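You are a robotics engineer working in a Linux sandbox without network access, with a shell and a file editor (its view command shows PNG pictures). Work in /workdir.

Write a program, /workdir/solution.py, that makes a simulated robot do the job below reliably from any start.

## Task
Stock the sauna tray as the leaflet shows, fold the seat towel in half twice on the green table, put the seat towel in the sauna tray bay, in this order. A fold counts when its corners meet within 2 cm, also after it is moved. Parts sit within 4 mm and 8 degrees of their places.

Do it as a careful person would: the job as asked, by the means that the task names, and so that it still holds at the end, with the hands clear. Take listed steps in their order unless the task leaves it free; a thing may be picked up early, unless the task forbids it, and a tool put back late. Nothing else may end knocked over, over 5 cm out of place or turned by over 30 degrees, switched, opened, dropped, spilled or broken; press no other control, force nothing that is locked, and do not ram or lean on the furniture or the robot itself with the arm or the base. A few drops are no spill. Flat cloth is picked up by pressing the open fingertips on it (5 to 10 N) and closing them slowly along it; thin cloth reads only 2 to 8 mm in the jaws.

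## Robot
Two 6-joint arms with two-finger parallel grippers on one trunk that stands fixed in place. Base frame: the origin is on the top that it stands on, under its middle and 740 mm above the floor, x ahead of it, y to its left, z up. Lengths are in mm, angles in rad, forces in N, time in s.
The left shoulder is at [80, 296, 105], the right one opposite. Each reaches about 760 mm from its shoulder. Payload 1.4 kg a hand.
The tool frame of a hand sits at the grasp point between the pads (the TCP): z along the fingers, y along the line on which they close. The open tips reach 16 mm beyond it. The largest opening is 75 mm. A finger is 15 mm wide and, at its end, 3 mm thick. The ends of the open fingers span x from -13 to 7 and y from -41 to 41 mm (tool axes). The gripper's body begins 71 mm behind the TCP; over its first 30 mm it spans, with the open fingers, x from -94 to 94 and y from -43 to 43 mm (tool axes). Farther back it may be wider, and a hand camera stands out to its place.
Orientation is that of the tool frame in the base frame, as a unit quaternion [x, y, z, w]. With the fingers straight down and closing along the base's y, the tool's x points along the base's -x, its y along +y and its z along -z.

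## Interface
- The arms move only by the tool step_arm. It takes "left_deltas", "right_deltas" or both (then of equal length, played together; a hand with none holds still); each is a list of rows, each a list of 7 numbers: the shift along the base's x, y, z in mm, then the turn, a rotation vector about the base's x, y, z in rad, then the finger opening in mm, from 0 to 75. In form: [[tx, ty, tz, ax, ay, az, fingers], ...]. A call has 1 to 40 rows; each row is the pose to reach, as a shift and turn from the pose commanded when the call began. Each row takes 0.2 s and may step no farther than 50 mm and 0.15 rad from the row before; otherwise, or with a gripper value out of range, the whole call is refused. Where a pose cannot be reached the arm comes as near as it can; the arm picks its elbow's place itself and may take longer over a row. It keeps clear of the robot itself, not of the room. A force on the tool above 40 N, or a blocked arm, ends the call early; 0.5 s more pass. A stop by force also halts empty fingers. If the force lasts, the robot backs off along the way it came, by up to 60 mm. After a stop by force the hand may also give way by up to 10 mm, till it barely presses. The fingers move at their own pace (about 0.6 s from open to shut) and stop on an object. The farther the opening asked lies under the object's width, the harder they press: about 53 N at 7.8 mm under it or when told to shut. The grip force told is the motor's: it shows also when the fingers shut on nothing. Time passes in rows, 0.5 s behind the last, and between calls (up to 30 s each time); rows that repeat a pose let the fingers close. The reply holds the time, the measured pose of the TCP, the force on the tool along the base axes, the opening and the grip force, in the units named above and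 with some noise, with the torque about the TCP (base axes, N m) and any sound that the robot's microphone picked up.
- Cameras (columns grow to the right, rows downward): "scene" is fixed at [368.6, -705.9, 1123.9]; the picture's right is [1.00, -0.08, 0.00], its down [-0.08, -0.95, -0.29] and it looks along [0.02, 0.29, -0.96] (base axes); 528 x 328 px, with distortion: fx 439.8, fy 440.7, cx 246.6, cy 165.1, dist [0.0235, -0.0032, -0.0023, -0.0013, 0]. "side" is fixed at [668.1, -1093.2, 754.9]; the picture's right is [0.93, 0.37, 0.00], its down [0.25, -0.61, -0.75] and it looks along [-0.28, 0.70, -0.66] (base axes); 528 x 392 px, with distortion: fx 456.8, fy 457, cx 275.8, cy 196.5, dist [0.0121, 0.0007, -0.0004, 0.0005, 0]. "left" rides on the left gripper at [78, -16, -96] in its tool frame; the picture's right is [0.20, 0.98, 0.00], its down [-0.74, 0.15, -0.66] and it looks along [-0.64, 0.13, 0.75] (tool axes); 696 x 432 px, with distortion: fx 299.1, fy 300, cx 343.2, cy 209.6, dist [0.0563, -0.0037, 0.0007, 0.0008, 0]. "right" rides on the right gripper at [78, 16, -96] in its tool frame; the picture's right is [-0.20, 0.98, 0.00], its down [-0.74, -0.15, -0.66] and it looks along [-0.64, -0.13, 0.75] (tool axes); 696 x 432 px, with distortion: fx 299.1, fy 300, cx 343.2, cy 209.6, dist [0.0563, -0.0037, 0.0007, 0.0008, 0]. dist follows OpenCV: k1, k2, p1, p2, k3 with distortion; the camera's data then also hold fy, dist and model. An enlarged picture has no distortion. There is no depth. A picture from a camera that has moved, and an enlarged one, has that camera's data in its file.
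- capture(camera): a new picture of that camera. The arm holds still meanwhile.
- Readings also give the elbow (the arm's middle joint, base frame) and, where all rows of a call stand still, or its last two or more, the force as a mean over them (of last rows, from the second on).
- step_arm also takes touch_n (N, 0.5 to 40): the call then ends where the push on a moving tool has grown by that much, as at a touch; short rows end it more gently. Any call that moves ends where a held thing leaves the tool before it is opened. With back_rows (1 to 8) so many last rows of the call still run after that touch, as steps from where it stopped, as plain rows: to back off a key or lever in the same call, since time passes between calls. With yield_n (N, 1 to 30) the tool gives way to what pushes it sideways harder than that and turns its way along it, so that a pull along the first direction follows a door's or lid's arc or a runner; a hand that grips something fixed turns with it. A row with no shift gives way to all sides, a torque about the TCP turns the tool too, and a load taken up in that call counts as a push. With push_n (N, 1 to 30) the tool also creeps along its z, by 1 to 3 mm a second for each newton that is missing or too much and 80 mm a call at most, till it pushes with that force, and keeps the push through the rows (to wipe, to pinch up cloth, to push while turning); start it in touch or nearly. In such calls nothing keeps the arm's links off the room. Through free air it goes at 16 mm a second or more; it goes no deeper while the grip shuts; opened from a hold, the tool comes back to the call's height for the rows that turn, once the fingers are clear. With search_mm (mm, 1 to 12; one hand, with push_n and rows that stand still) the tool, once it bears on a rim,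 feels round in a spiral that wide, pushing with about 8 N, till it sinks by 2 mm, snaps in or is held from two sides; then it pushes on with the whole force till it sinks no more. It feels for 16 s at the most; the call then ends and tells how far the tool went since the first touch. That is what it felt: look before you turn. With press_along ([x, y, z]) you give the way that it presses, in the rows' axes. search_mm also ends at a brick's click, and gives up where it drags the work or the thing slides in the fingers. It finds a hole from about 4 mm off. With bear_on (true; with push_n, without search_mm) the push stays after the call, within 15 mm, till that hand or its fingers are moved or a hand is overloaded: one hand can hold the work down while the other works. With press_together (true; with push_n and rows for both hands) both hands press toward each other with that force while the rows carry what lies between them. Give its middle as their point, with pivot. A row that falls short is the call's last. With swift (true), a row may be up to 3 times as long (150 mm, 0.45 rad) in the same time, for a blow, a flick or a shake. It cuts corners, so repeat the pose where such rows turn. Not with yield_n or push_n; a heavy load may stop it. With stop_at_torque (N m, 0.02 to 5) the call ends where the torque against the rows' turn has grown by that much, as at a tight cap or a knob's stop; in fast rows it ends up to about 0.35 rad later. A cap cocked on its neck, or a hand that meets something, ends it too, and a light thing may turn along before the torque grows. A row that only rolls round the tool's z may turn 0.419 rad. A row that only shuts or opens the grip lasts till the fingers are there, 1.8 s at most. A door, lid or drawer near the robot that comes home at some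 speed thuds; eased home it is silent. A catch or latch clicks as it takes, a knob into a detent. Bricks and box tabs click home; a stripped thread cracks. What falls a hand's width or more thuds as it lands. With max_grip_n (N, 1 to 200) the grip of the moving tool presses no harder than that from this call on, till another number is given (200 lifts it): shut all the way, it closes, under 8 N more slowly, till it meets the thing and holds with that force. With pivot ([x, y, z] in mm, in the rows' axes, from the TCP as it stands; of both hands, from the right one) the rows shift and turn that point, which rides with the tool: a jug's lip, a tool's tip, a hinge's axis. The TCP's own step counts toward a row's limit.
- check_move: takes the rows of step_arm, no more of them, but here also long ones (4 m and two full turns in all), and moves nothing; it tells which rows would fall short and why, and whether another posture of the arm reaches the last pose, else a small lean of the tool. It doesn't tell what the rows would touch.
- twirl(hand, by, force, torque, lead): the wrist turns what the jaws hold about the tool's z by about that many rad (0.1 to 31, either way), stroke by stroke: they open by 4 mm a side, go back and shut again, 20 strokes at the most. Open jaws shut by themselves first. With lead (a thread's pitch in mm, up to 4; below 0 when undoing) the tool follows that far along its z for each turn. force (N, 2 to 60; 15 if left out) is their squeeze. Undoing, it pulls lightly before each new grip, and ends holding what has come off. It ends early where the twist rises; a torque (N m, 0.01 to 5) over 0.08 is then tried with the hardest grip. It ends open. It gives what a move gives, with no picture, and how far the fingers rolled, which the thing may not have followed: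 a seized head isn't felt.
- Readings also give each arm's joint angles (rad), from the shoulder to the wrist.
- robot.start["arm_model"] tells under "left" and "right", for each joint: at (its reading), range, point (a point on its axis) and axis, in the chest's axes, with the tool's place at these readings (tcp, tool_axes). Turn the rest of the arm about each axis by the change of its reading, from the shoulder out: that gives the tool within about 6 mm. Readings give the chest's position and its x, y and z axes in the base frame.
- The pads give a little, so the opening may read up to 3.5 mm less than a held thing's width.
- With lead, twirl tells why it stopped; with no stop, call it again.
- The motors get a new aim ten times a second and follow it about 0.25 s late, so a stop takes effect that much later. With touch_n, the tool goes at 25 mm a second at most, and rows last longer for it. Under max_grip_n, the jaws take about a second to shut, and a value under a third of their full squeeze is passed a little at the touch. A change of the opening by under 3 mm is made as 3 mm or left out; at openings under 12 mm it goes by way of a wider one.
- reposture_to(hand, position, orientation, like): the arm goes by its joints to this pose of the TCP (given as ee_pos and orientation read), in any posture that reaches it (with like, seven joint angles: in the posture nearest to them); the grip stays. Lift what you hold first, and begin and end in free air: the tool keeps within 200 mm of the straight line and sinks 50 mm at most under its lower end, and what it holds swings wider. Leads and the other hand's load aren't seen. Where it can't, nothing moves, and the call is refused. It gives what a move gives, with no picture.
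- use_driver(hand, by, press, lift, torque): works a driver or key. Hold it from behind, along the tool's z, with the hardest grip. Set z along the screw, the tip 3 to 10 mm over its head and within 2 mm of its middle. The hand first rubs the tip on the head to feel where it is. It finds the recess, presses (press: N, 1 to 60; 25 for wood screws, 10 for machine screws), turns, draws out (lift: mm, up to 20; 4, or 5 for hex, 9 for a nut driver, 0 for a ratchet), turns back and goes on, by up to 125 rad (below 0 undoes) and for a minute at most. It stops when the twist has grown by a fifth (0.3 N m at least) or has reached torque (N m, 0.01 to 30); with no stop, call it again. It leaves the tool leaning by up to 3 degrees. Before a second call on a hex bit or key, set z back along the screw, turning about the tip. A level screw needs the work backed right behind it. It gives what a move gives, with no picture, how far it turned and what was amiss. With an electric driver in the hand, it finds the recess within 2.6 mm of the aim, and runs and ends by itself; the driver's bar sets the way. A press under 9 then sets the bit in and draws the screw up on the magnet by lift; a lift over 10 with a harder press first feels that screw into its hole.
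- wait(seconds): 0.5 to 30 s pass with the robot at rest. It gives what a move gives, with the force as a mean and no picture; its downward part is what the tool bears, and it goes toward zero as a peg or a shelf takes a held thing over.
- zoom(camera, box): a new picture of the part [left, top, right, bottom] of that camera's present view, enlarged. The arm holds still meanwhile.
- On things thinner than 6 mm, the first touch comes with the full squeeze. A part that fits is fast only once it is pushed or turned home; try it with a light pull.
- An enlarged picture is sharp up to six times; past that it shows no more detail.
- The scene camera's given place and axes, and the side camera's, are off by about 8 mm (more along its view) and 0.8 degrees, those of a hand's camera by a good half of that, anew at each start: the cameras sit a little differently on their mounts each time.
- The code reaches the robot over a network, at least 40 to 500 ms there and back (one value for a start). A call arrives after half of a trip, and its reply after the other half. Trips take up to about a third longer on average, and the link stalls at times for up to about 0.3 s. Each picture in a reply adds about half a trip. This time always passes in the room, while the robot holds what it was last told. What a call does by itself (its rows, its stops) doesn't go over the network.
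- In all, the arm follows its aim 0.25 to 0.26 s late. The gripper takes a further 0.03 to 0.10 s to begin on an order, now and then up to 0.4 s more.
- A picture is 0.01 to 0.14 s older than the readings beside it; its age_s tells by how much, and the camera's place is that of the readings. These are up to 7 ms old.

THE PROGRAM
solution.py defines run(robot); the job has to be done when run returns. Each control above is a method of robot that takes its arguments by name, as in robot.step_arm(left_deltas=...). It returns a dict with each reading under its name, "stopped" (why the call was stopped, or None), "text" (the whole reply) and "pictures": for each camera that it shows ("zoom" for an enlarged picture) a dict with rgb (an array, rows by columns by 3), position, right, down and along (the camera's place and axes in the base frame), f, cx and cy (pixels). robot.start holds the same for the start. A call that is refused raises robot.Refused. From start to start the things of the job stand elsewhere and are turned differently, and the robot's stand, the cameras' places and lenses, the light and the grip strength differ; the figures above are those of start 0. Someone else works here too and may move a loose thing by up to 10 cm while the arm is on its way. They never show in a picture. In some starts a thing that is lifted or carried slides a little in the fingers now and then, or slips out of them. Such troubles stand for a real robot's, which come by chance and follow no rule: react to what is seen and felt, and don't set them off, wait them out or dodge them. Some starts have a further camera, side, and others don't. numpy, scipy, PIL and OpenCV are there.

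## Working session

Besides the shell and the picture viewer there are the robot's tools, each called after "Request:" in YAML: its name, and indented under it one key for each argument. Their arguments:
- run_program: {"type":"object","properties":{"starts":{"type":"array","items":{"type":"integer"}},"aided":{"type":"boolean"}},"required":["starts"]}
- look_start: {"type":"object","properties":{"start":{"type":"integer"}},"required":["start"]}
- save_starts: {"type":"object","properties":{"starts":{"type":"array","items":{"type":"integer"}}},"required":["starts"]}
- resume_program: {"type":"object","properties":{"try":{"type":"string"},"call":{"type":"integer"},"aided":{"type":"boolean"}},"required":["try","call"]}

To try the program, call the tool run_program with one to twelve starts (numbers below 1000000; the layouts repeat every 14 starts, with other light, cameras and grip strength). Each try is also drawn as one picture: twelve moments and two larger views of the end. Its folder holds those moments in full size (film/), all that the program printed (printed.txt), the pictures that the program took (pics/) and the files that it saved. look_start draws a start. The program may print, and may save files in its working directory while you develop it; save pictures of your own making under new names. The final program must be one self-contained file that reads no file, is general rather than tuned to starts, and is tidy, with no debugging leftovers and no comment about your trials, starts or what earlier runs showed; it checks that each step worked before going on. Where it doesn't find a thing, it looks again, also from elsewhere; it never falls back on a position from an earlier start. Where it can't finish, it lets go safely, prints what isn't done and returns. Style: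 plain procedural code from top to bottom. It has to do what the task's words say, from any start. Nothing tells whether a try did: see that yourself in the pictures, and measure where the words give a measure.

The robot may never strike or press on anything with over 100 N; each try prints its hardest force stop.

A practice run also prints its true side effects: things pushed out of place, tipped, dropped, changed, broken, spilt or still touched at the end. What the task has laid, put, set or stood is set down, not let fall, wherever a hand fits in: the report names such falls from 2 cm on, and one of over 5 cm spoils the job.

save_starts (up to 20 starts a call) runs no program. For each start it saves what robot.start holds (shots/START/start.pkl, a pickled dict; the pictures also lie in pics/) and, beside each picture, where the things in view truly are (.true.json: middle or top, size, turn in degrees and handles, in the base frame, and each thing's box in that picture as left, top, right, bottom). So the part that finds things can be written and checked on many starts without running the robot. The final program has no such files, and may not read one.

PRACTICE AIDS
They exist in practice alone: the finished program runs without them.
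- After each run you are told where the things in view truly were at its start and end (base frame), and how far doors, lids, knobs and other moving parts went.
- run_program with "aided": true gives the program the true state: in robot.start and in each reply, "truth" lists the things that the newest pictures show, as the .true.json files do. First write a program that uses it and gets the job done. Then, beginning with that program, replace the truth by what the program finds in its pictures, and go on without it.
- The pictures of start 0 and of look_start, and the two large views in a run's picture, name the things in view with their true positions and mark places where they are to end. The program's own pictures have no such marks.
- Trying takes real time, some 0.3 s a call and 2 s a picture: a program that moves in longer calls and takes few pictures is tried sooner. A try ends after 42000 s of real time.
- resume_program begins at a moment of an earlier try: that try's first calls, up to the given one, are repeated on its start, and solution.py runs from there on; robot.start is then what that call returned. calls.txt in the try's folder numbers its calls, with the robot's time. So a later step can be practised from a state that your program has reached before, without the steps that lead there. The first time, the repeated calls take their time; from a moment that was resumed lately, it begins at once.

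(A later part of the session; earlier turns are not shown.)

View /workdir/tmp/m0.png

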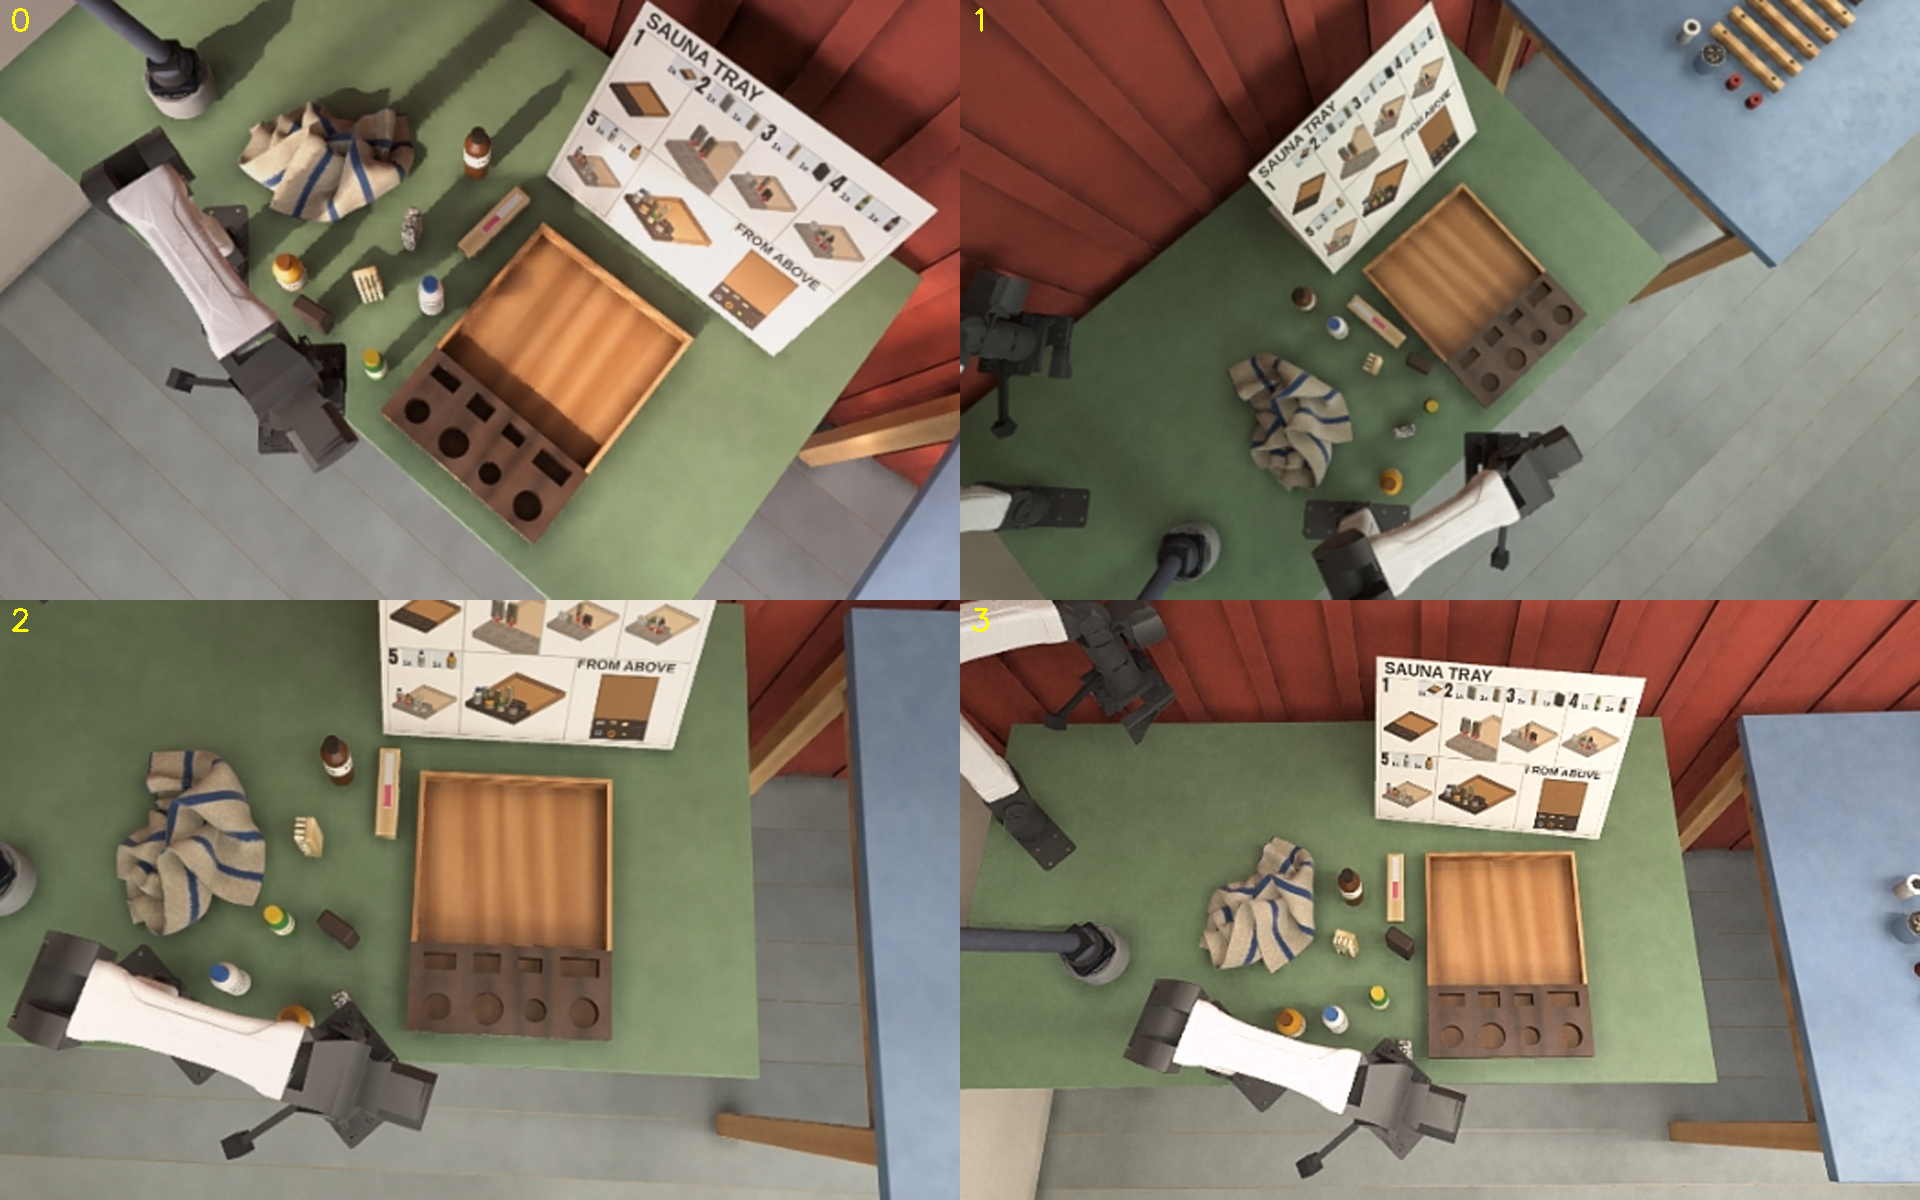

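View /workdir/tmp/m1.png

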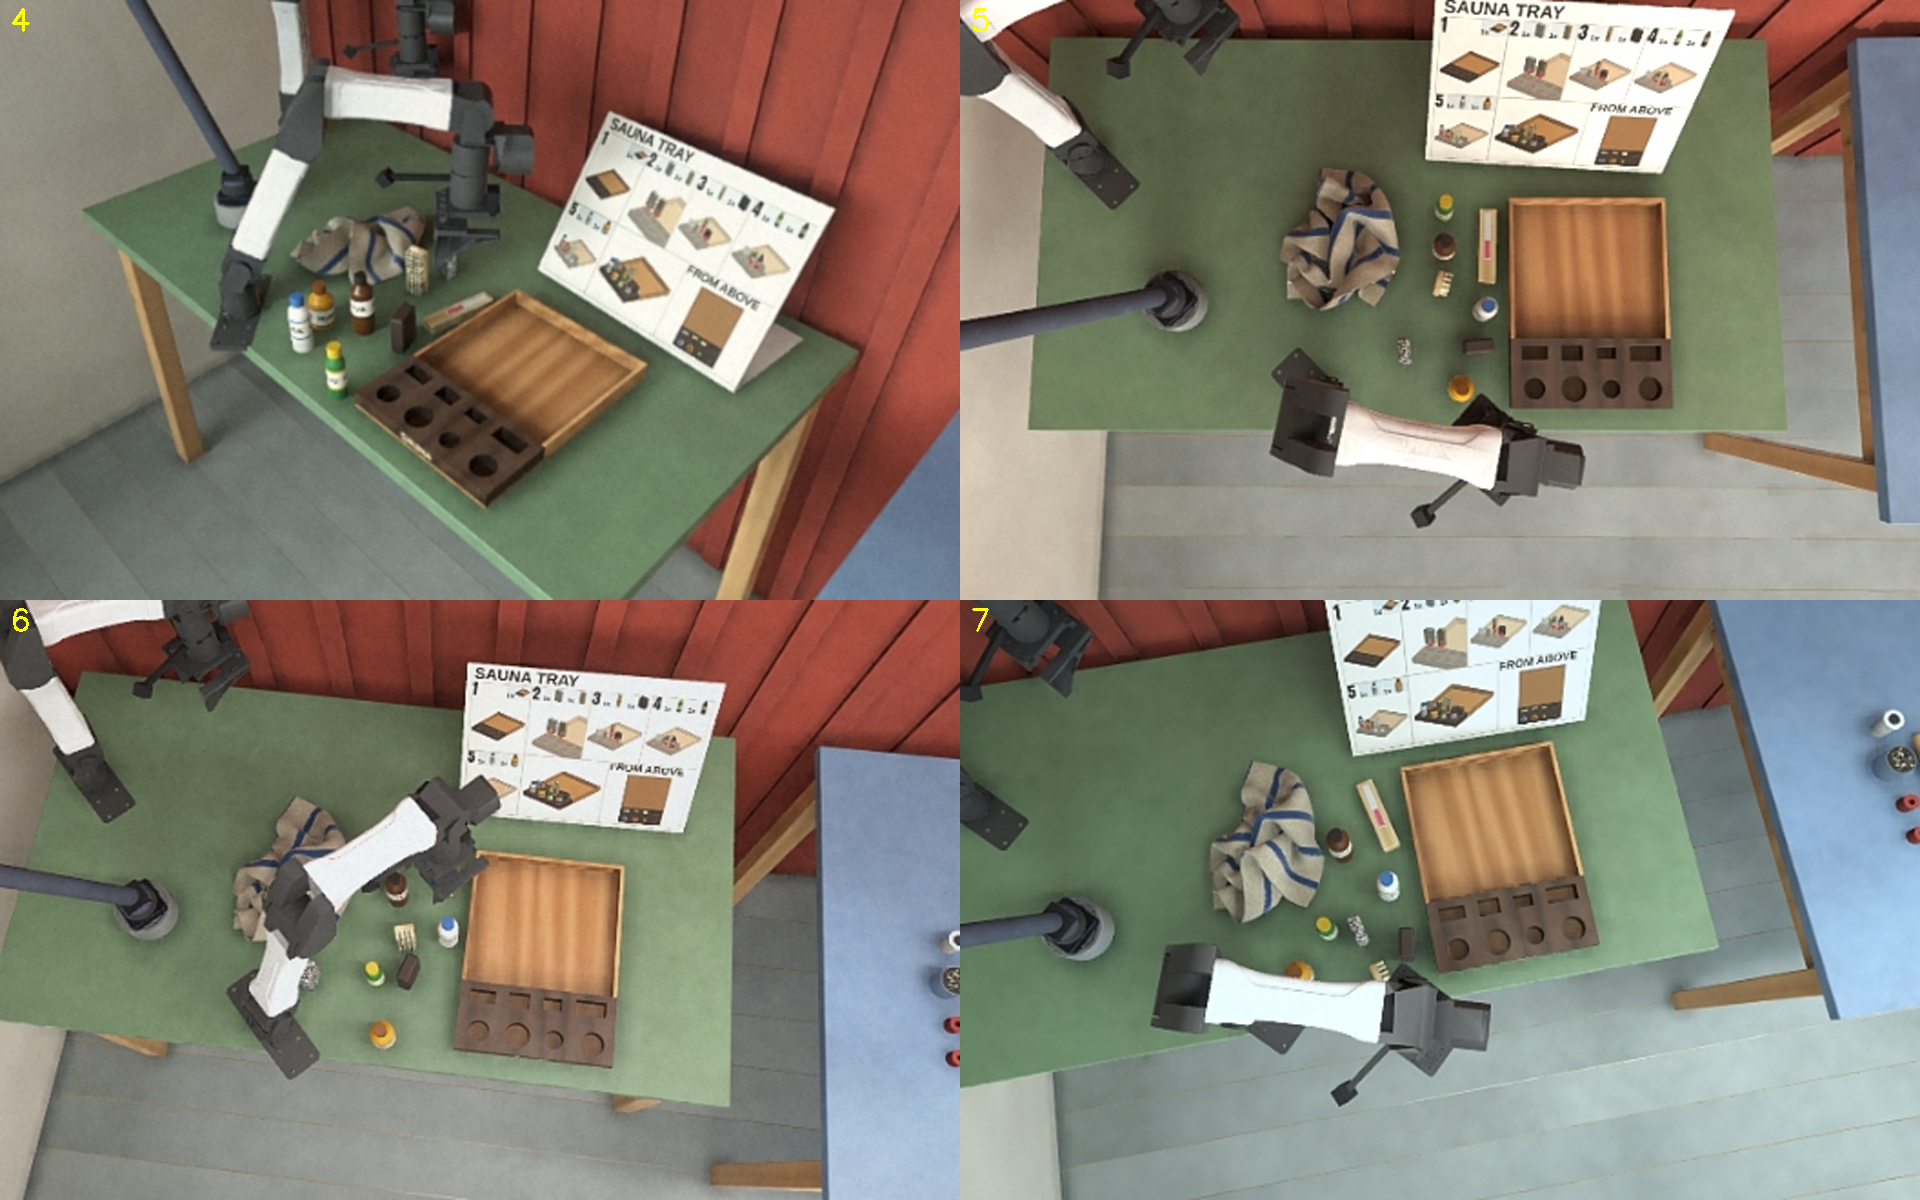

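View /workdir/tmp/m2.png

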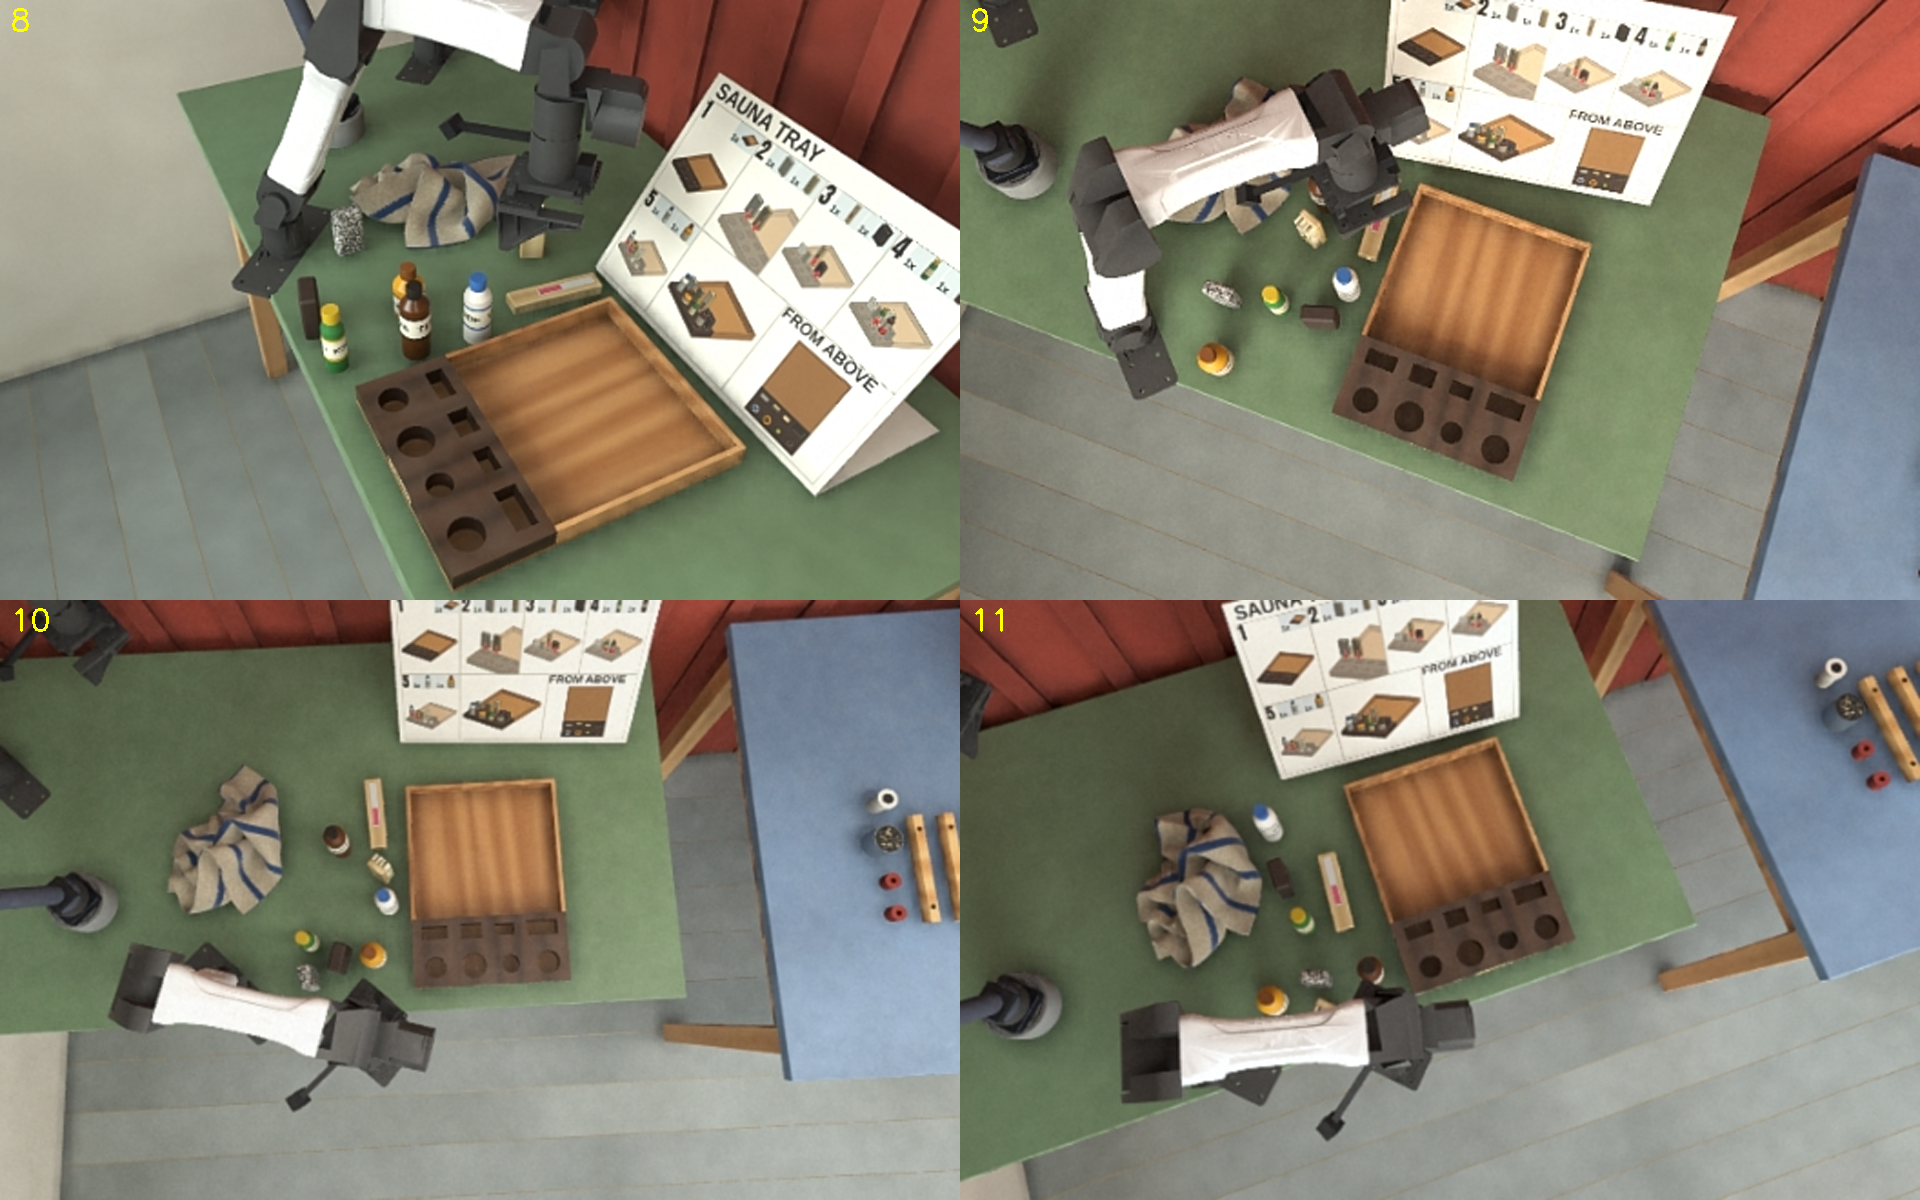

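View /workdir/tmp/m3.png

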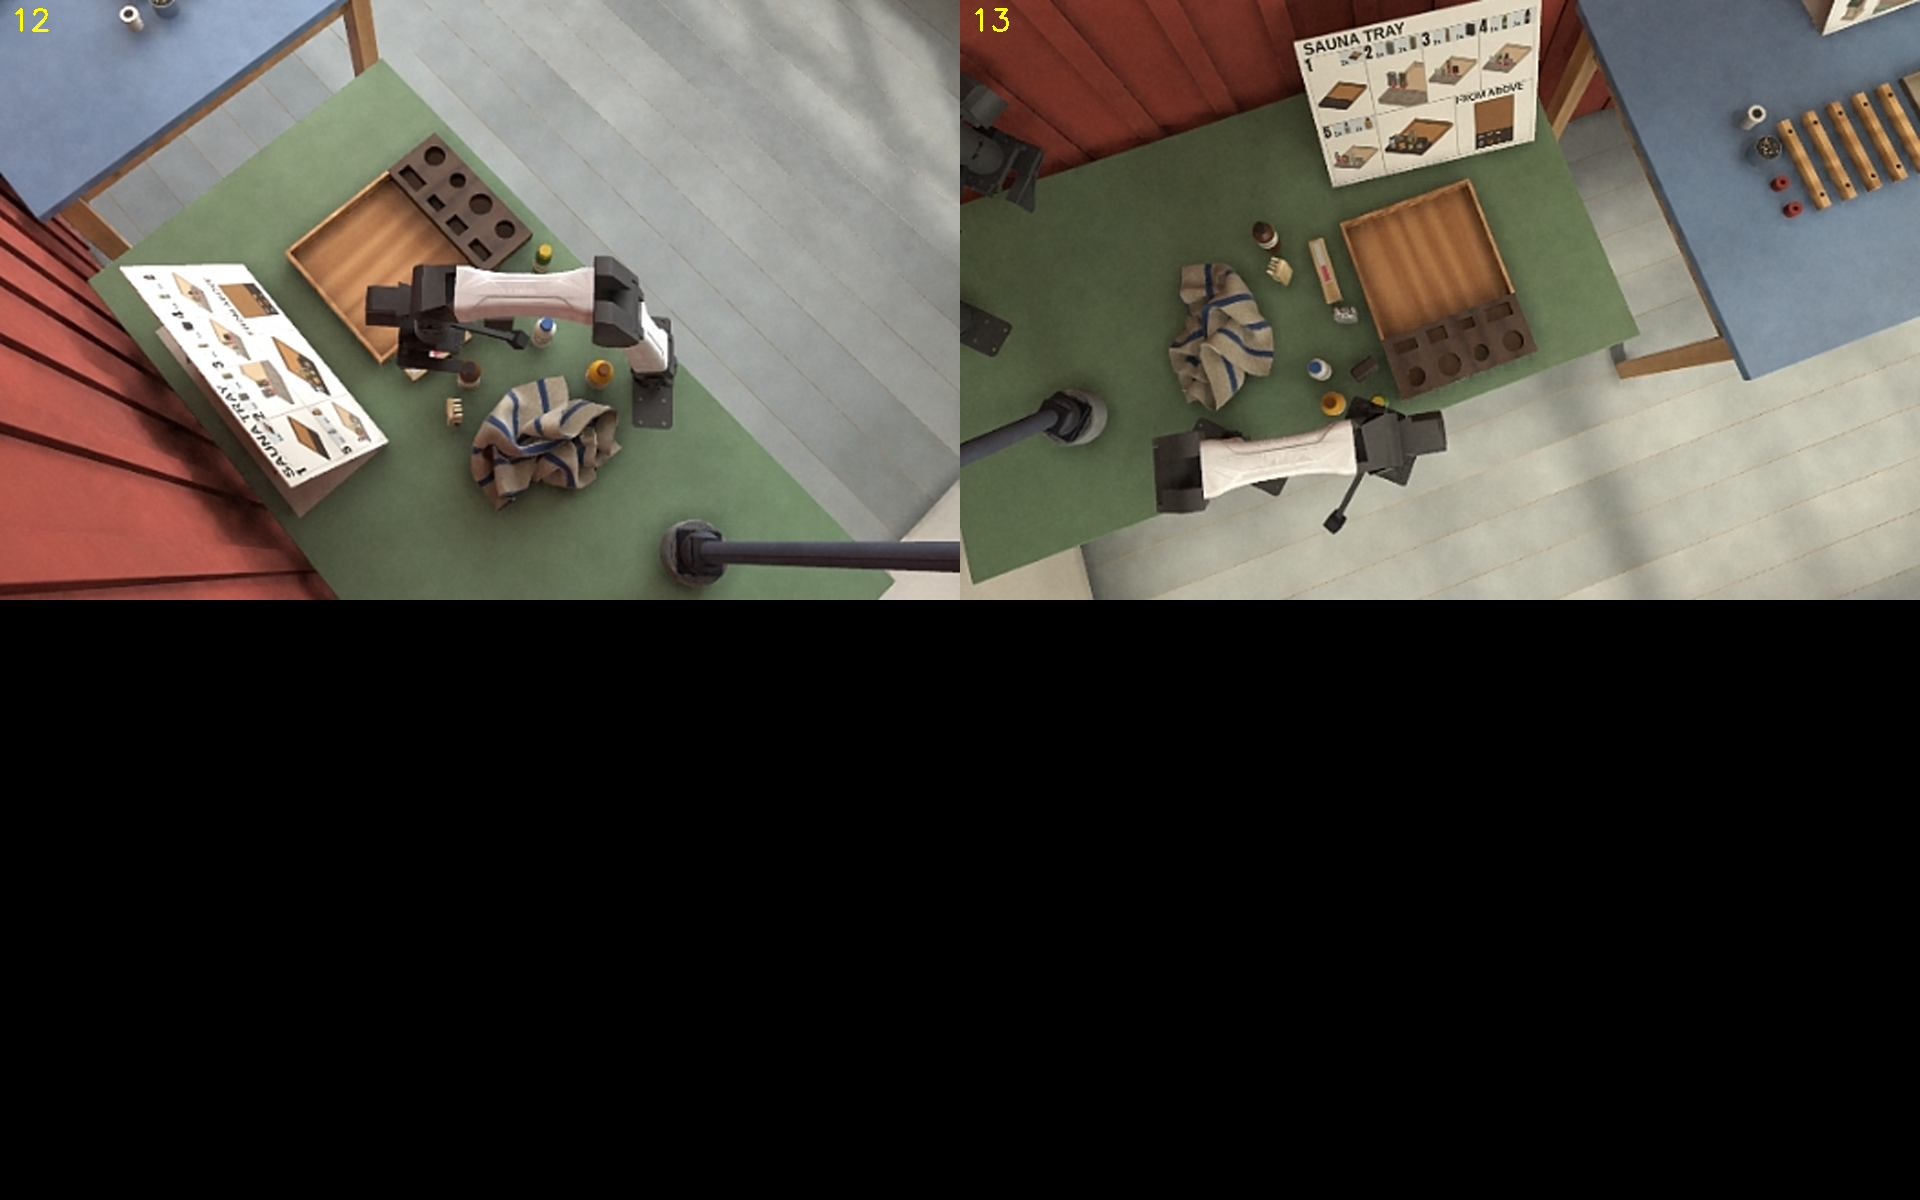

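```bash
cd /workdir; python3 -c "
import json,glob
for s in range(14):
    th={}
    for f in glob.glob(f'shots/{s}/pics/*.true.json'):
        for t in json.load(open(f))['things']: th[t['name']]=t
    print('---',s)
    for n,t in sorted(th.items()):
        t=dict(t); t.pop('box',None); t.pop('name'); t.pop('foot_top_z',None)
        print(' ',n,' '.join(f'{k}={v}' for k,v in t.items()).replace('.0,',',').replace('.0]',']'))
" | cut -c1-260
```

```text
--- 0
  birch scent bottle centre=[277, -473, 49] size=[29, 29, 98] yaw=8.0 tilt=0
  green table top=[375, -191, 0] size=[1280, 680] yaw=-45.0
  lotion bottle centre=[362, -381, 52] size=[34, 34, 103] yaw=-80.0 tilt=0
  nail brush centre=[276, -357, 43] size=[34, 24, 85] yaw=11.0 tilt=0
  pumice stone centre=[342, -276, 38] size=[42, 20, 75] yaw=-110.0 tilt=0
  sauna honey bottle centre=[161, -324, 40] size=[41, 41, 80] yaw=-136.0 tilt=0
  sauna sand timer centre=[464, -266, 9] size=[30, 18, 130] yaw=-49.0 tilt=90
  sauna tray centre=[502, -502, 15] size=[270, 360, 30] yaw=-45.0 tilt=0
  sauna tray bay top=[541, -463, 5] size=[256, 235] yaw=-45.0
  seat towel centre=[214, -137, 21] corners=[[329, -183, 3], [345, -72, 3], [102, -80, 6], [129, -212, 8]] top_z=81.0 own_corners=[[191, -116, 3], [102, -80, 6], [129, -212, 8], [345, -72, 3]] lies_open=0.27
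  tar shampoo bottle centre=[446, -172, 57] size=[38, 38, 113] yaw=150.0 tilt=0
  tar soap bar centre=[194, -393, 35] size=[50, 24, 70] yaw=-39.0 tilt=0
--- 1
  birch scent bottle centre=[280, -426, 49] size=[29, 29, 98] yaw=175.0 tilt=0
  green table top=[375, -191, 0] size=[1280, 680] yaw=-45.0
  lotion bottle centre=[417, -241, 52] size=[34, 34, 103] yaw=-8.0 tilt=0
  nail brush centre=[351, -314, 43] size=[34, 24, 85] yaw=159.0 tilt=0
  pumice stone centre=[233, -380, 38] size=[42, 20, 75] yaw=-74.0 tilt=0
  sauna honey bottle centre=[140, -359, 40] size=[41, 41, 80] yaw=-57.0 tilt=0
  sauna sand timer centre=[437, -313, 9] size=[30, 18, 130] yaw=-37.0 tilt=90
  sauna tray centre=[502, -502, 15] size=[270, 360, 30] yaw=-45.0 tilt=0
  sauna tray bay top=[541, -463, 5] size=[256, 235] yaw=-45.0
  seat towel centre=[233, -166, 21] corners=[[351, -136, 19], [326, -29, 3], [108, -168, 4], [208, -282, 5]] top_z=77.0 own_corners=[[197, -155, 3], [108, -168, 4], [208, -282, 5], [326, -29, 3]] lies_open=0.29
  tar shampoo bottle centre=[466, -176, 57] size=[38, 38, 113] yaw=115.0 tilt=0
  tar soap bar centre=[357, -401, 35] size=[50, 24, 70] yaw=-115.0 tilt=0
--- 2
  birch scent bottle centre=[250, -316, 49] size=[29, 29, 98] yaw=-47.0 tilt=0
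  green table top=[375, -191, 0] size=[1280, 680] yaw=-45.0
  lotion bottle centre=[154, -330, 52] size=[34, 34, 103] yaw=131.0 tilt=0
  nail brush centre=[354, -253, 43] size=[34, 24, 85] yaw=-136.0 tilt=0
  pumice stone centre=[242, -461, 38] size=[42, 20, 75] yaw=78.0 tilt=0
  sauna honey bottle centre=[179, -428, 40] size=[41, 41, 80] yaw=-138.0 tilt=0
  sauna sand timer centre=[482, -267, 9] size=[30, 18, 130] yaw=-44.0 tilt=90
  sauna tray centre=[502, -502, 15] size=[270, 360, 30] yaw=-45.0 tilt=0
  sauna tray bay top=[541, -463, 5] size=[256, 235] yaw=-45.0
  seat towel centre=[217, -139, 21] corners=[[236, -263, 3], [333, -49, 3], [270, 8, 3], [121, -221, 37]] top_z=81.0 own_corners=[[182, -137, 3], [99, -172, 3], [236, -263, 3], [270, 8, 3]] lies_open=0.29
  tar shampoo bottle centre=[453, -198, 57] size=[38, 38, 113] yaw=-25.0 tilt=0
  tar soap bar centre=[300, -375, 35] size=[50, 24, 70] yaw=103.0 tilt=0
--- 3
  birch scent bottle centre=[288, -411, 49] size=[29, 29, 98] yaw=-101.0 tilt=0
  green table top=[375, -191, 0] size=[1280, 680] yaw=-45.0
  lotion bottle centre=[214, -383, 52] size=[34, 34, 103] yaw=178.0 tilt=0
  nail brush centre=[314, -304, 43] size=[34, 24, 85] yaw=-63.0 tilt=0
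  pumice stone centre=[256, -505, 38] size=[42, 20, 75] yaw=50.0 tilt=0
  sauna honey bottle centre=[158, -332, 40] size=[41, 41, 80] yaw=169.0 tilt=0
  sauna sand timer centre=[453, -283, 9] size=[30, 18, 130] yaw=-45.0 tilt=90
  sauna tray centre=[502, -502, 15] size=[270, 360, 30] yaw=-45.0 tilt=0
  sauna tray bay top=[541, -463, 5] size=[256, 235] yaw=-45.0
  seat towel centre=[253, -141, 22] corners=[[381, -138, 18], [366, -44, 3], [132, -112, 5], [191, -238, 6]] top_z=82.0 own_corners=[[225, -122, 3], [132, -112, 5], [191, -238, 6], [366, -44, 3]] lies_open=0.27
  tar shampoo bottle centre=[389, -237, 57] size=[38, 38, 113] yaw=175.0 tilt=0
  tar soap bar centre=[381, -367, 35] size=[50, 24, 70] yaw=99.0 tilt=0
--- 4
  birch scent bottle centre=[251, -510, 49] size=[29, 29, 98] yaw=-149.0 tilt=0
  green table top=[375, -191, 0] size=[1280, 680] yaw=-45.0
  leaflet centre=[789, -281, 133] size=[420, 193, 265] yaw=-49.0 tilt=0
  lotion bottle centre=[181, -398, 52] size=[34, 34, 103] yaw=44.0 tilt=0
  nail brush centre=[361, -245, 43] size=[34, 24, 85] yaw=-32.0 tilt=0
  pumice stone centre=[414, -196, 38] size=[42, 20, 75] yaw=-63.0 tilt=0
  sauna honey bottle centre=[205, -336, 40] size=[41, 41, 80] yaw=-26.0 tilt=0
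  sauna sand timer centre=[434, -319, 9] size=[30, 18, 130] yaw=-55.0 tilt=90
  sauna tray centre=[502, -502, 15] size=[270, 360, 30] yaw=-45.0 tilt=0
  sauna tray bay top=[541, -463, 5] size=[256, 235] yaw=-45.0
  seat towel centre=[245, -123, 20] corners=[[363, -74, 18], [328, 33, 3], [119, -150, 8], [253, -246, 3]] top_z=75.0 own_corners=[[211, -122, 3], [119, -150, 8], [253, -246, 3], [328, 33, 3]] lies_open=0.31
  tar shampoo bottle centre=[276, -354, 57] size=[38, 38, 113] yaw=41.0 tilt=0
  tar soap bar centre=[345, -394, 35] size=[50, 24, 70] yaw=67.0 tilt=0
--- 5
  birch scent bottle centre=[437, -216, 49] size=[29, 29, 98] yaw=81.0 tilt=0
  green table top=[375, -191, 0] size=[1280, 680] yaw=-45.0
  lotion bottle centre=[365, -385, 52] size=[34, 34, 103] yaw=-46.0 tilt=0
  nail brush centre=[344, -304, 43] size=[34, 24, 85] yaw=30.0 tilt=0
  pumice stone centre=[219, -338, 38] size=[42, 20, 75] yaw=52.0 tilt=0
  sauna honey bottle centre=[242, -450, 40] size=[41, 41, 80] yaw=152.0 tilt=0
  sauna sand timer centre=[450, -310, 9] size=[30, 18, 130] yaw=-46.0 tilt=90
  sauna tray centre=[502, -502, 15] size=[270, 360, 30] yaw=-45.0 tilt=0
  sauna tray bay top=[541, -463, 5] size=[256, 235] yaw=-45.0
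  seat towel centre=[266, -129, 20] corners=[[369, -153, 18], [341, -3, 3], [138, -130, 7], [237, -246, 4]] top_z=59.0 own_corners=[[229, -116, 3], [138, -130, 7], [237, -246, 4], [341, -3, 3]] lies_open=0.28
  tar shampoo bottle centre=[388, -264, 57] size=[38, 38, 113] yaw=-25.0 tilt=0
  tar soap bar centre=[311, -420, 35] size=[50, 24, 70] yaw=-40.0 tilt=0
--- 6
  birch scent bottle centre=[248, -354, 49] size=[29, 29, 98] yaw=-20.0 tilt=0
  green table top=[375, -191, 0] size=[1280, 680] yaw=-45.0
  leaflet centre=[778, -270, 133] size=[420, 193, 265] yaw=-44.0 tilt=0
  lotion bottle centre=[395, -372, 52] size=[34, 34, 103] yaw=45.0 tilt=0
  nail brush centre=[330, -333, 43] size=[34, 24, 85] yaw=-30.0 tilt=0
  pumice stone centre=[159, -283, 38] size=[42, 20, 75] yaw=-147.0 tilt=0
  sauna honey bottle centre=[198, -441, 40] size=[41, 41, 80] yaw=47.0 tilt=0
  sauna sand timer centre=[476, -253, 9] size=[30, 18, 130] yaw=-35.0 tilt=90
  sauna tray centre=[502, -502, 15] size=[270, 360, 30] yaw=-45.0 tilt=0
  sauna tray bay top=[541, -463, 5] size=[256, 235] yaw=-45.0
  seat towel centre=[230, -108, 20] corners=[[348, -135, 3], [339, 27, 3], [103, -118, 4], [221, -235, 4]] top_z=75.0 own_corners=[[192, -101, 3], [103, -118, 4], [221, -235, 4], [339, 27, 3]] lies_open=0.32
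  tar shampoo bottle centre=[371, -255, 57] size=[38, 38, 113] yaw=-62.0 tilt=0
  tar soap bar centre=[298, -384, 35] size=[50, 24, 70] yaw=28.0 tilt=0
--- 7
  birch scent bottle centre=[234, -344, 49] size=[29, 29, 98] yaw=-147.0 tilt=0
  green table top=[375, -191, 0] size=[1280, 680] yaw=-45.0
  lotion bottle centre=[349, -385, 52] size=[34, 34, 103] yaw=-66.0 tilt=0
  nail brush centre=[223, -458, 43] size=[34, 24, 85] yaw=60.0 tilt=0
  pumice stone centre=[261, -387, 38] size=[42, 20, 75] yaw=59.0 tilt=0
  sauna honey bottle centre=[148, -348, 40] size=[41, 41, 80] yaw=-157.0 tilt=0
  sauna sand timer centre=[446, -292, 9] size=[30, 18, 130] yaw=-32.0 tilt=90
  sauna tray centre=[502, -502, 15] size=[270, 360, 30] yaw=-45.0 tilt=0
  sauna tray bay top=[541, -463, 5] size=[256, 235] yaw=-45.0
  seat towel centre=[279, -169, 21] corners=[[411, -161, 3], [402, -49, 3], [154, -158, 5], [246, -286, 5]] top_z=79.0 own_corners=[[249, -160, 3], [154, -158, 5], [246, -286, 5], [402, -49, 3]] lies_open=0.3
  tar shampoo bottle centre=[359, -279, 57] size=[38, 38, 113] yaw=29.0 tilt=0
  tar soap bar centre=[287, -465, 35] size=[50, 24, 70] yaw=36.0 tilt=0
--- 8
  birch scent bottle centre=[232, -488, 49] size=[29, 29, 98] yaw=-176.0 tilt=0
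  green table top=[375, -191, 0] size=[1280, 680] yaw=-45.0
  leaflet centre=[717, -275, 133] size=[420, 193, 265] yaw=-43.0 tilt=0
  lotion bottle centre=[381, -381, 52] size=[34, 34, 103] yaw=-130.0 tilt=0
  nail brush centre=[403, -198, 43] size=[34, 24, 85] yaw=-158.0 tilt=0
  pumice stone centre=[154, -278, 38] size=[42, 20, 75] yaw=53.0 tilt=0
  sauna honey bottle centre=[282, -367, 40] size=[41, 41, 80] yaw=-59.0 tilt=0
  sauna sand timer centre=[458, -277, 9] size=[30, 18, 130] yaw=-51.0 tilt=90
  sauna tray centre=[502, -502, 15] size=[270, 360, 30] yaw=-45.0 tilt=0
  sauna tray bay top=[541, -463, 5] size=[256, 235] yaw=-45.0
  seat towel centre=[223, -124, 20] corners=[[330, -128, 19], [311, 32, 3], [96, -152, 8], [230, -249, 3]] top_z=75.0 own_corners=[[189, -124, 3], [96, -152, 8], [230, -249, 3], [311, 32, 3]] lies_open=0.31
  tar shampoo bottle centre=[317, -431, 57] size=[38, 38, 113] yaw=14.0 tilt=0
  tar soap bar centre=[173, -437, 35] size=[50, 24, 70] yaw=120.0 tilt=0
--- 9
  birch scent bottle centre=[272, -360, 49] size=[29, 29, 98] yaw=-129.0 tilt=0
  green table top=[375, -191, 0] size=[1280, 680] yaw=-45.0
  leaflet centre=[726, -247, 133] size=[420, 193, 265] yaw=-36.0 tilt=0
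  lotion bottle centre=[373, -379, 52] size=[34, 34, 103] yaw=-59.0 tilt=0
  nail brush centre=[357, -283, 43] size=[34, 24, 85] yaw=-65.0 tilt=0
  pumice stone centre=[205, -317, 38] size=[42, 20, 75] yaw=137.0 tilt=0
  sauna honey bottle centre=[160, -397, 40] size=[41, 41, 80] yaw=-115.0 tilt=0
  sauna sand timer centre=[459, -298, 9] size=[30, 18, 130] yaw=-41.0 tilt=90
  sauna tray centre=[502, -502, 15] size=[270, 360, 30] yaw=-45.0 tilt=0
  sauna tray bay top=[541, -463, 5] size=[256, 235] yaw=-45.0
  seat towel centre=[283, -120, 21] corners=[[399, -129, 3], [357, 1, 3], [158, -122, 5], [261, -235, 5]] top_z=77.0 own_corners=[[249, -109, 3], [158, -122, 5], [261, -235, 5], [357, 1, 3]] lies_open=0.28
  tar shampoo bottle centre=[397, -239, 57] size=[38, 38, 113] yaw=113.0 tilt=0
  tar soap bar centre=[319, -405, 35] size=[50, 24, 70] yaw=-28.0 tilt=0
--- 10
  birch scent bottle centre=[216, -346, 49] size=[29, 29, 98] yaw=-41.0 tilt=0
  green table top=[375, -191, 0] size=[1280, 680] yaw=-45.0
  lotion bottle centre=[357, -399, 52] size=[34, 34, 103] yaw=-63.0 tilt=0
  nail brush centre=[391, -353, 43] size=[34, 24, 85] yaw=93.0 tilt=0
  pumice stone centre=[172, -389, 38] size=[42, 20, 75] yaw=58.0 tilt=0
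  sauna honey bottle centre=[273, -443, 40] size=[41, 41, 80] yaw=39.0 tilt=0
  sauna sand timer centre=[463, -269, 9] size=[30, 18, 130] yaw=-42.0 tilt=90
  sauna tray centre=[502, -502, 15] size=[270, 360, 30] yaw=-45.0 tilt=0
  sauna tray bay top=[541, -463, 5] size=[256, 235] yaw=-45.0
  seat towel centre=[230, -118, 22] corners=[[363, -116, 17], [370, -20, 3], [110, -88, 5], [171, -218, 5]] top_z=83.0 own_corners=[[203, -99, 3], [110, -88, 5], [171, -218, 5], [370, -20, 3]] lies_open=0.29
  tar shampoo bottle centre=[376, -264, 57] size=[38, 38, 113] yaw=66.0 tilt=0
  tar soap bar centre=[231, -405, 35] size=[50, 24, 70] yaw=30.0 tilt=0
--- 11
  birch scent bottle centre=[304, -328, 49] size=[29, 29, 98] yaw=95.0 tilt=0
  green table top=[375, -191, 0] size=[1280, 680] yaw=-45.0
  lotion bottle centre=[419, -204, 52] size=[34, 34, 103] yaw=-52.0 tilt=0
  nail brush centre=[199, -427, 43] size=[34, 24, 85] yaw=-88.0 tilt=0
  pumice stone centre=[234, -389, 38] size=[42, 20, 75] yaw=-64.0 tilt=0
  sauna honey bottle centre=[175, -342, 40] size=[41, 41, 80] yaw=51.0 tilt=0
  sauna sand timer centre=[374, -346, 9] size=[30, 18, 130] yaw=-49.0 tilt=90
  sauna tray centre=[502, -502, 15] size=[270, 360, 30] yaw=-45.0 tilt=0
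  sauna tray bay top=[541, -463, 5] size=[256, 235] yaw=-45.0
  seat towel centre=[276, -142, 21] corners=[[390, -152, 3], [352, -19, 3], [152, -144, 4], [249, -253, 4]] top_z=80.0 own_corners=[[243, -131, 3], [152, -144, 4], [249, -253, 4], [352, -19, 3]] lies_open=0.28
  tar shampoo bottle centre=[280, -460, 57] size=[38, 38, 113] yaw=-133.0 tilt=0
  tar soap bar centre=[350, -264, 35] size=[50, 24, 70] yaw=-135.0 tilt=0
--- 12
  birch scent bottle centre=[262, -477, 49] size=[29, 29, 98] yaw=-61.0 tilt=0
  green table top=[375, -191, 0] size=[1280, 680] yaw=-45.0
  leaflet centre=[726, -233, 133] size=[420, 193, 265] yaw=-46.0 tilt=0
  lotion bottle centre=[256, -347, 52] size=[34, 34, 103] yaw=-31.0 tilt=0
  nail brush centre=[402, -199, 43] size=[34, 24, 85] yaw=-82.0 tilt=0
  pumice stone centre=[128, -384, 38] size=[42, 20, 75] yaw=112.0 tilt=0
  sauna honey bottle centre=[157, -282, 40] size=[41, 41, 80] yaw=-98.0 tilt=0
  sauna sand timer centre=[437, -307, 9] size=[30, 18, 130] yaw=-49.0 tilt=90
  sauna tray centre=[502, -502, 15] size=[270, 360, 30] yaw=-45.0 tilt=0
  sauna tray bay top=[541, -463, 5] size=[256, 235] yaw=-45.0
  seat towel centre=[240, -164, 21] corners=[[356, -176, 19], [318, -46, 3], [114, -163, 6], [216, -281, 4]] top_z=81.0 own_corners=[[210, -152, 3], [114, -163, 6], [216, -281, 4], [318, -46, 3]] lies_open=0.28
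  tar shampoo bottle centre=[381, -262, 57] size=[38, 38, 113] yaw=-43.0 tilt=0
  tar soap bar centre=[334, -365, 35] size=[50, 24, 70] yaw=-176.0 tilt=0
--- 13
  birch scent bottle centre=[258, -497, 49] size=[29, 29, 98] yaw=87.0 tilt=0
  green table top=[375, -191, 0] size=[1280, 680] yaw=-45.0
  lotion bottle centre=[266, -372, 52] size=[34, 34, 103] yaw=-109.0 tilt=0
  nail brush centre=[399, -223, 43] size=[34, 24, 85] yaw=-173.0 tilt=0
  pumice stone centre=[377, -371, 38] size=[42, 20, 75] yaw=-64.0 tilt=0
  sauna honey bottle centre=[221, -420, 40] size=[41, 41, 80] yaw=-56.0 tilt=0
  sauna sand timer centre=[441, -292, 9] size=[30, 18, 130] yaw=-46.0 tilt=90
  sauna tray centre=[502, -502, 15] size=[270, 360, 30] yaw=-45.0 tilt=0
  sauna tray bay top=[541, -463, 5] size=[256, 235] yaw=-45.0
  seat towel centre=[232, -166, 21] corners=[[361, -137, 3], [327, -31, 3], [106, -171, 4], [215, -284, 6]] top_z=79.0 own_corners=[[199, -159, 3], [106, -171, 4], [215, -284, 6], [327, -31, 3]] lies_open=0.29
  tar shampoo bottle centre=[446, -171, 57] size=[38, 38, 113] yaw=-172.0 tilt=0
  tar soap bar centre=[302, -447, 35] size=[50, 24, 70] yaw=-28.0 tilt=0
```

```bash
cd /workdir; cat > solution.py <<'EOF'
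import numpy as np, cv2, pickle, time
def run(robot):
    print([a for a in dir(robot) if not a.startswith('_')])
    print(robot.start.keys())
    out=[]
    for box in ([250,30,400,125],[250,60,340,120],[300,55,390,115],[310,80,400,135],[250,80,340,135],[250,130,360,250],[130,120,270,250]):
        t=time.time()
        r=robot.zoom(camera='scene',box=box)
        p=r['pictures']['zoom']
        print(box,time.time()-t,r.keys(),{k:(v.shape if k=='rgb' else v) for k,v in p.items()})
        print(r['text'])
        out.append(r)
    pickle.dump(out,open('z.pkl','wb'))
EOF
```

```text
(no output)
```

Request:
run_program:
  starts: [3]
  aided: true

```text
start 3: the program ran to its end; ended at 1 s after 7 calls; force stops 0; side effects: none; picture: runs/002_start3/film.png
truly, at the start (base frame, mm): tar shampoo bottle middle [389.0, -237.0, 57.0], turned 175.0 degrees; lotion bottle middle [214.0, -383.0, 52.0], turned 178.0 degrees; birch scent bottle middle [288.0, -411.0, 49.0], turned -101.0 degrees; sauna honey bottle middle [158.0, -332.0, 40.0], turned 169.0 degrees; tar soap bar middle [381.0, -367.0, 35.0], turned 99.0 degrees; sauna sand timer middle [453.0, -283.0, 9.0], turned -45.0 degrees; nail brush middle [314.0, -304.0, 43.0], turned -63.0 degrees; pumice stone middle [256.0, -505.0, 38.0], turned 50.0 degrees; seat towel middle [253.0, -141.0, 22.0], its own corners [[225.0, -122.0, 3.0], [132.0, -112.0, 5.0], [191.0, -238.0, 6.0], [366.0, -44.0, 3.0]], 27% lying open; green table top [375.0, -191.0, 0.0], turned -45.0 degrees; sauna tray bay top [541.0, -463.0, 5.0], turned -45.0 degrees; sauna tray middle [502.0, -502.0, 15.0], turned -45.0 degrees
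truly, at the end (base frame, mm): tar shampoo bottle middle [389.0, -237.0, 57.0], turned 175.0 degrees; lotion bottle middle [214.0, -383.0, 52.0], turned 178.0 degrees; birch scent bottle middle [288.0, -411.0, 49.0], turned -101.0 degrees; sauna honey bottle middle [158.0, -332.0, 40.0], turned 169.0 degrees; tar soap bar middle [381.0, -367.0, 35.0], turned 99.0 degrees; sauna sand timer middle [453.0, -283.0, 9.0], turned -45.0 degrees; nail brush middle [314.0, -304.0, 43.0], turned -63.0 degrees; pumice stone middle [256.0, -505.0, 38.0], turned 50.0 degrees; seat towel middle [253.0, -141.0, 22.0], its own corners [[225.0, -122.0, 3.0], [132.0, -112.0, 5.0], [191.0, -238.0, 6.0], [366.0, -44.0, 3.0]], 27% lying open; green table top [375.0, -191.0, 0.0], turned -45.0 degrees; sauna tray bay top [541.0, -463.0, 5.0], turned -45.0 degrees; sauna tray middle [502.0, -502.0, 15.0], turned -45.0 degrees
([ 193.8, -593. , 1094.5]), 'right': array([ 0.7141, -0.7001,  0.    ]), 'down': array([-0.661 , -0.6742, -0.3296]), 'along': array([ 0.2307,  0.2353, -0.9441]), 'f': 1925.3, 'cx': -2.3, 'cy': 575.1, 'age_s': 0.126, 'rgb': (328, 528, 3)}
5.51 times; it has an f, cx and cy of its own
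[300, 55, 390, 115] 0.47838497161865234 dict_keys(['stopped', 'text', '5.50 times; it has an f, cx and cy of its own', 'truth', 'pictures']) {'position': array([ 193.8, -593. , 1094.5]), 'right': array([ 0.7141, -0.7001,  0.    ]), 'down': array([-0.661 , -0.6742, -0.3296]), 'along': array([ 0.2307,  0.2353, -0.9441]), 'f': 1922.5, 'cx': -275.5, 'cy': 601.1, 'age_s': 0.106, 'rgb': (328, 528, 3)}
5.50 times; it has an f, cx and cy of its own
[310, 80, 400, 135] 0.45157527923583984 dict_keys(['stopped', 'text', '5.89 times; it has an f, cx and cy of its own', 'truth', 'pictures']) {'position': array([ 193.8, -593. , 1094.5]), 'right': array([ 0.7141, -0.7001,  0.    ]), 'down': array([-0.661 , -0.6742, -0.3296]), 'along': array([ 0.2307,  0.2353, -0.9441]), 'f': 2058.8, 'cx': -372.4, 'cy': 500.9, 'age_s': 0.096, 'rgb': (328, 528, 3)}
5.89 times; it has an f, cx and cy of its own
[250, 80, 340, 135] 0.4382603168487549 dict_keys(['stopped', 'text', '5.88 times; it has an f, cx and cy of its own', 'truth', 'pictures']) {'position': array([ 193.8, -593. , 1094.5]), 'right': array([ 0.7141, -0.7001,  0.    ]), 'down': array([-0.661 , -0.6742, -0.3296]), 'along': array([ 0.2307,  0.2353, -0.9441]), 'f': 2054.9, 'cx': -20.2, 'cy': 501.0, 'age_s': 0.1, 'rgb': (328, 528, 3)}
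5.88 times; it has an f, cx and cy of its own
[250, 130, 360, 250] 0.4888796806335449 dict_keys(['stopped', 'text', '2.74 times; it has an f, cx and cy of its own', 'truth', 'pictures']) {'position': array([ 193.8, -593. , 1094.5]), 'right': array([ 0.7141, -0.7001,  0.    ]), 'down': array([-0.661 , -0.6742, -0.3296]), 'along': array([ 0.2307,  0.2353, -0.9441]), 'f': 958.5, 'cx': 103.9, 'cy': 95.8, 'age_s': 0.123, 'rgb': (328, 528, 3)}
2.74 times; it has an f, cx and cy of its own
[130, 120, 270, 250] 0.5471417903900146 dict_keys(['stopped', 'text', '2.53 times; it has an f, cx and cy of its own', 'truth', 'pictures']) {'position': array([ 193.8, -593. , 1094.5]), 'right': array([ 0.7141, -0.7001,  0.    ]), 'down': array([-0.661 , -0.6742, -0.3296]), 'along': array([ 0.2307,  0.2353, -0.9441]), 'f': 885.2, 'cx': 381.3, 'cy': 113.6, 'age_s': 0.113, 'rgb': (328, 528, 3)}
2.53 times; it has an f, cx and cy of its own
```

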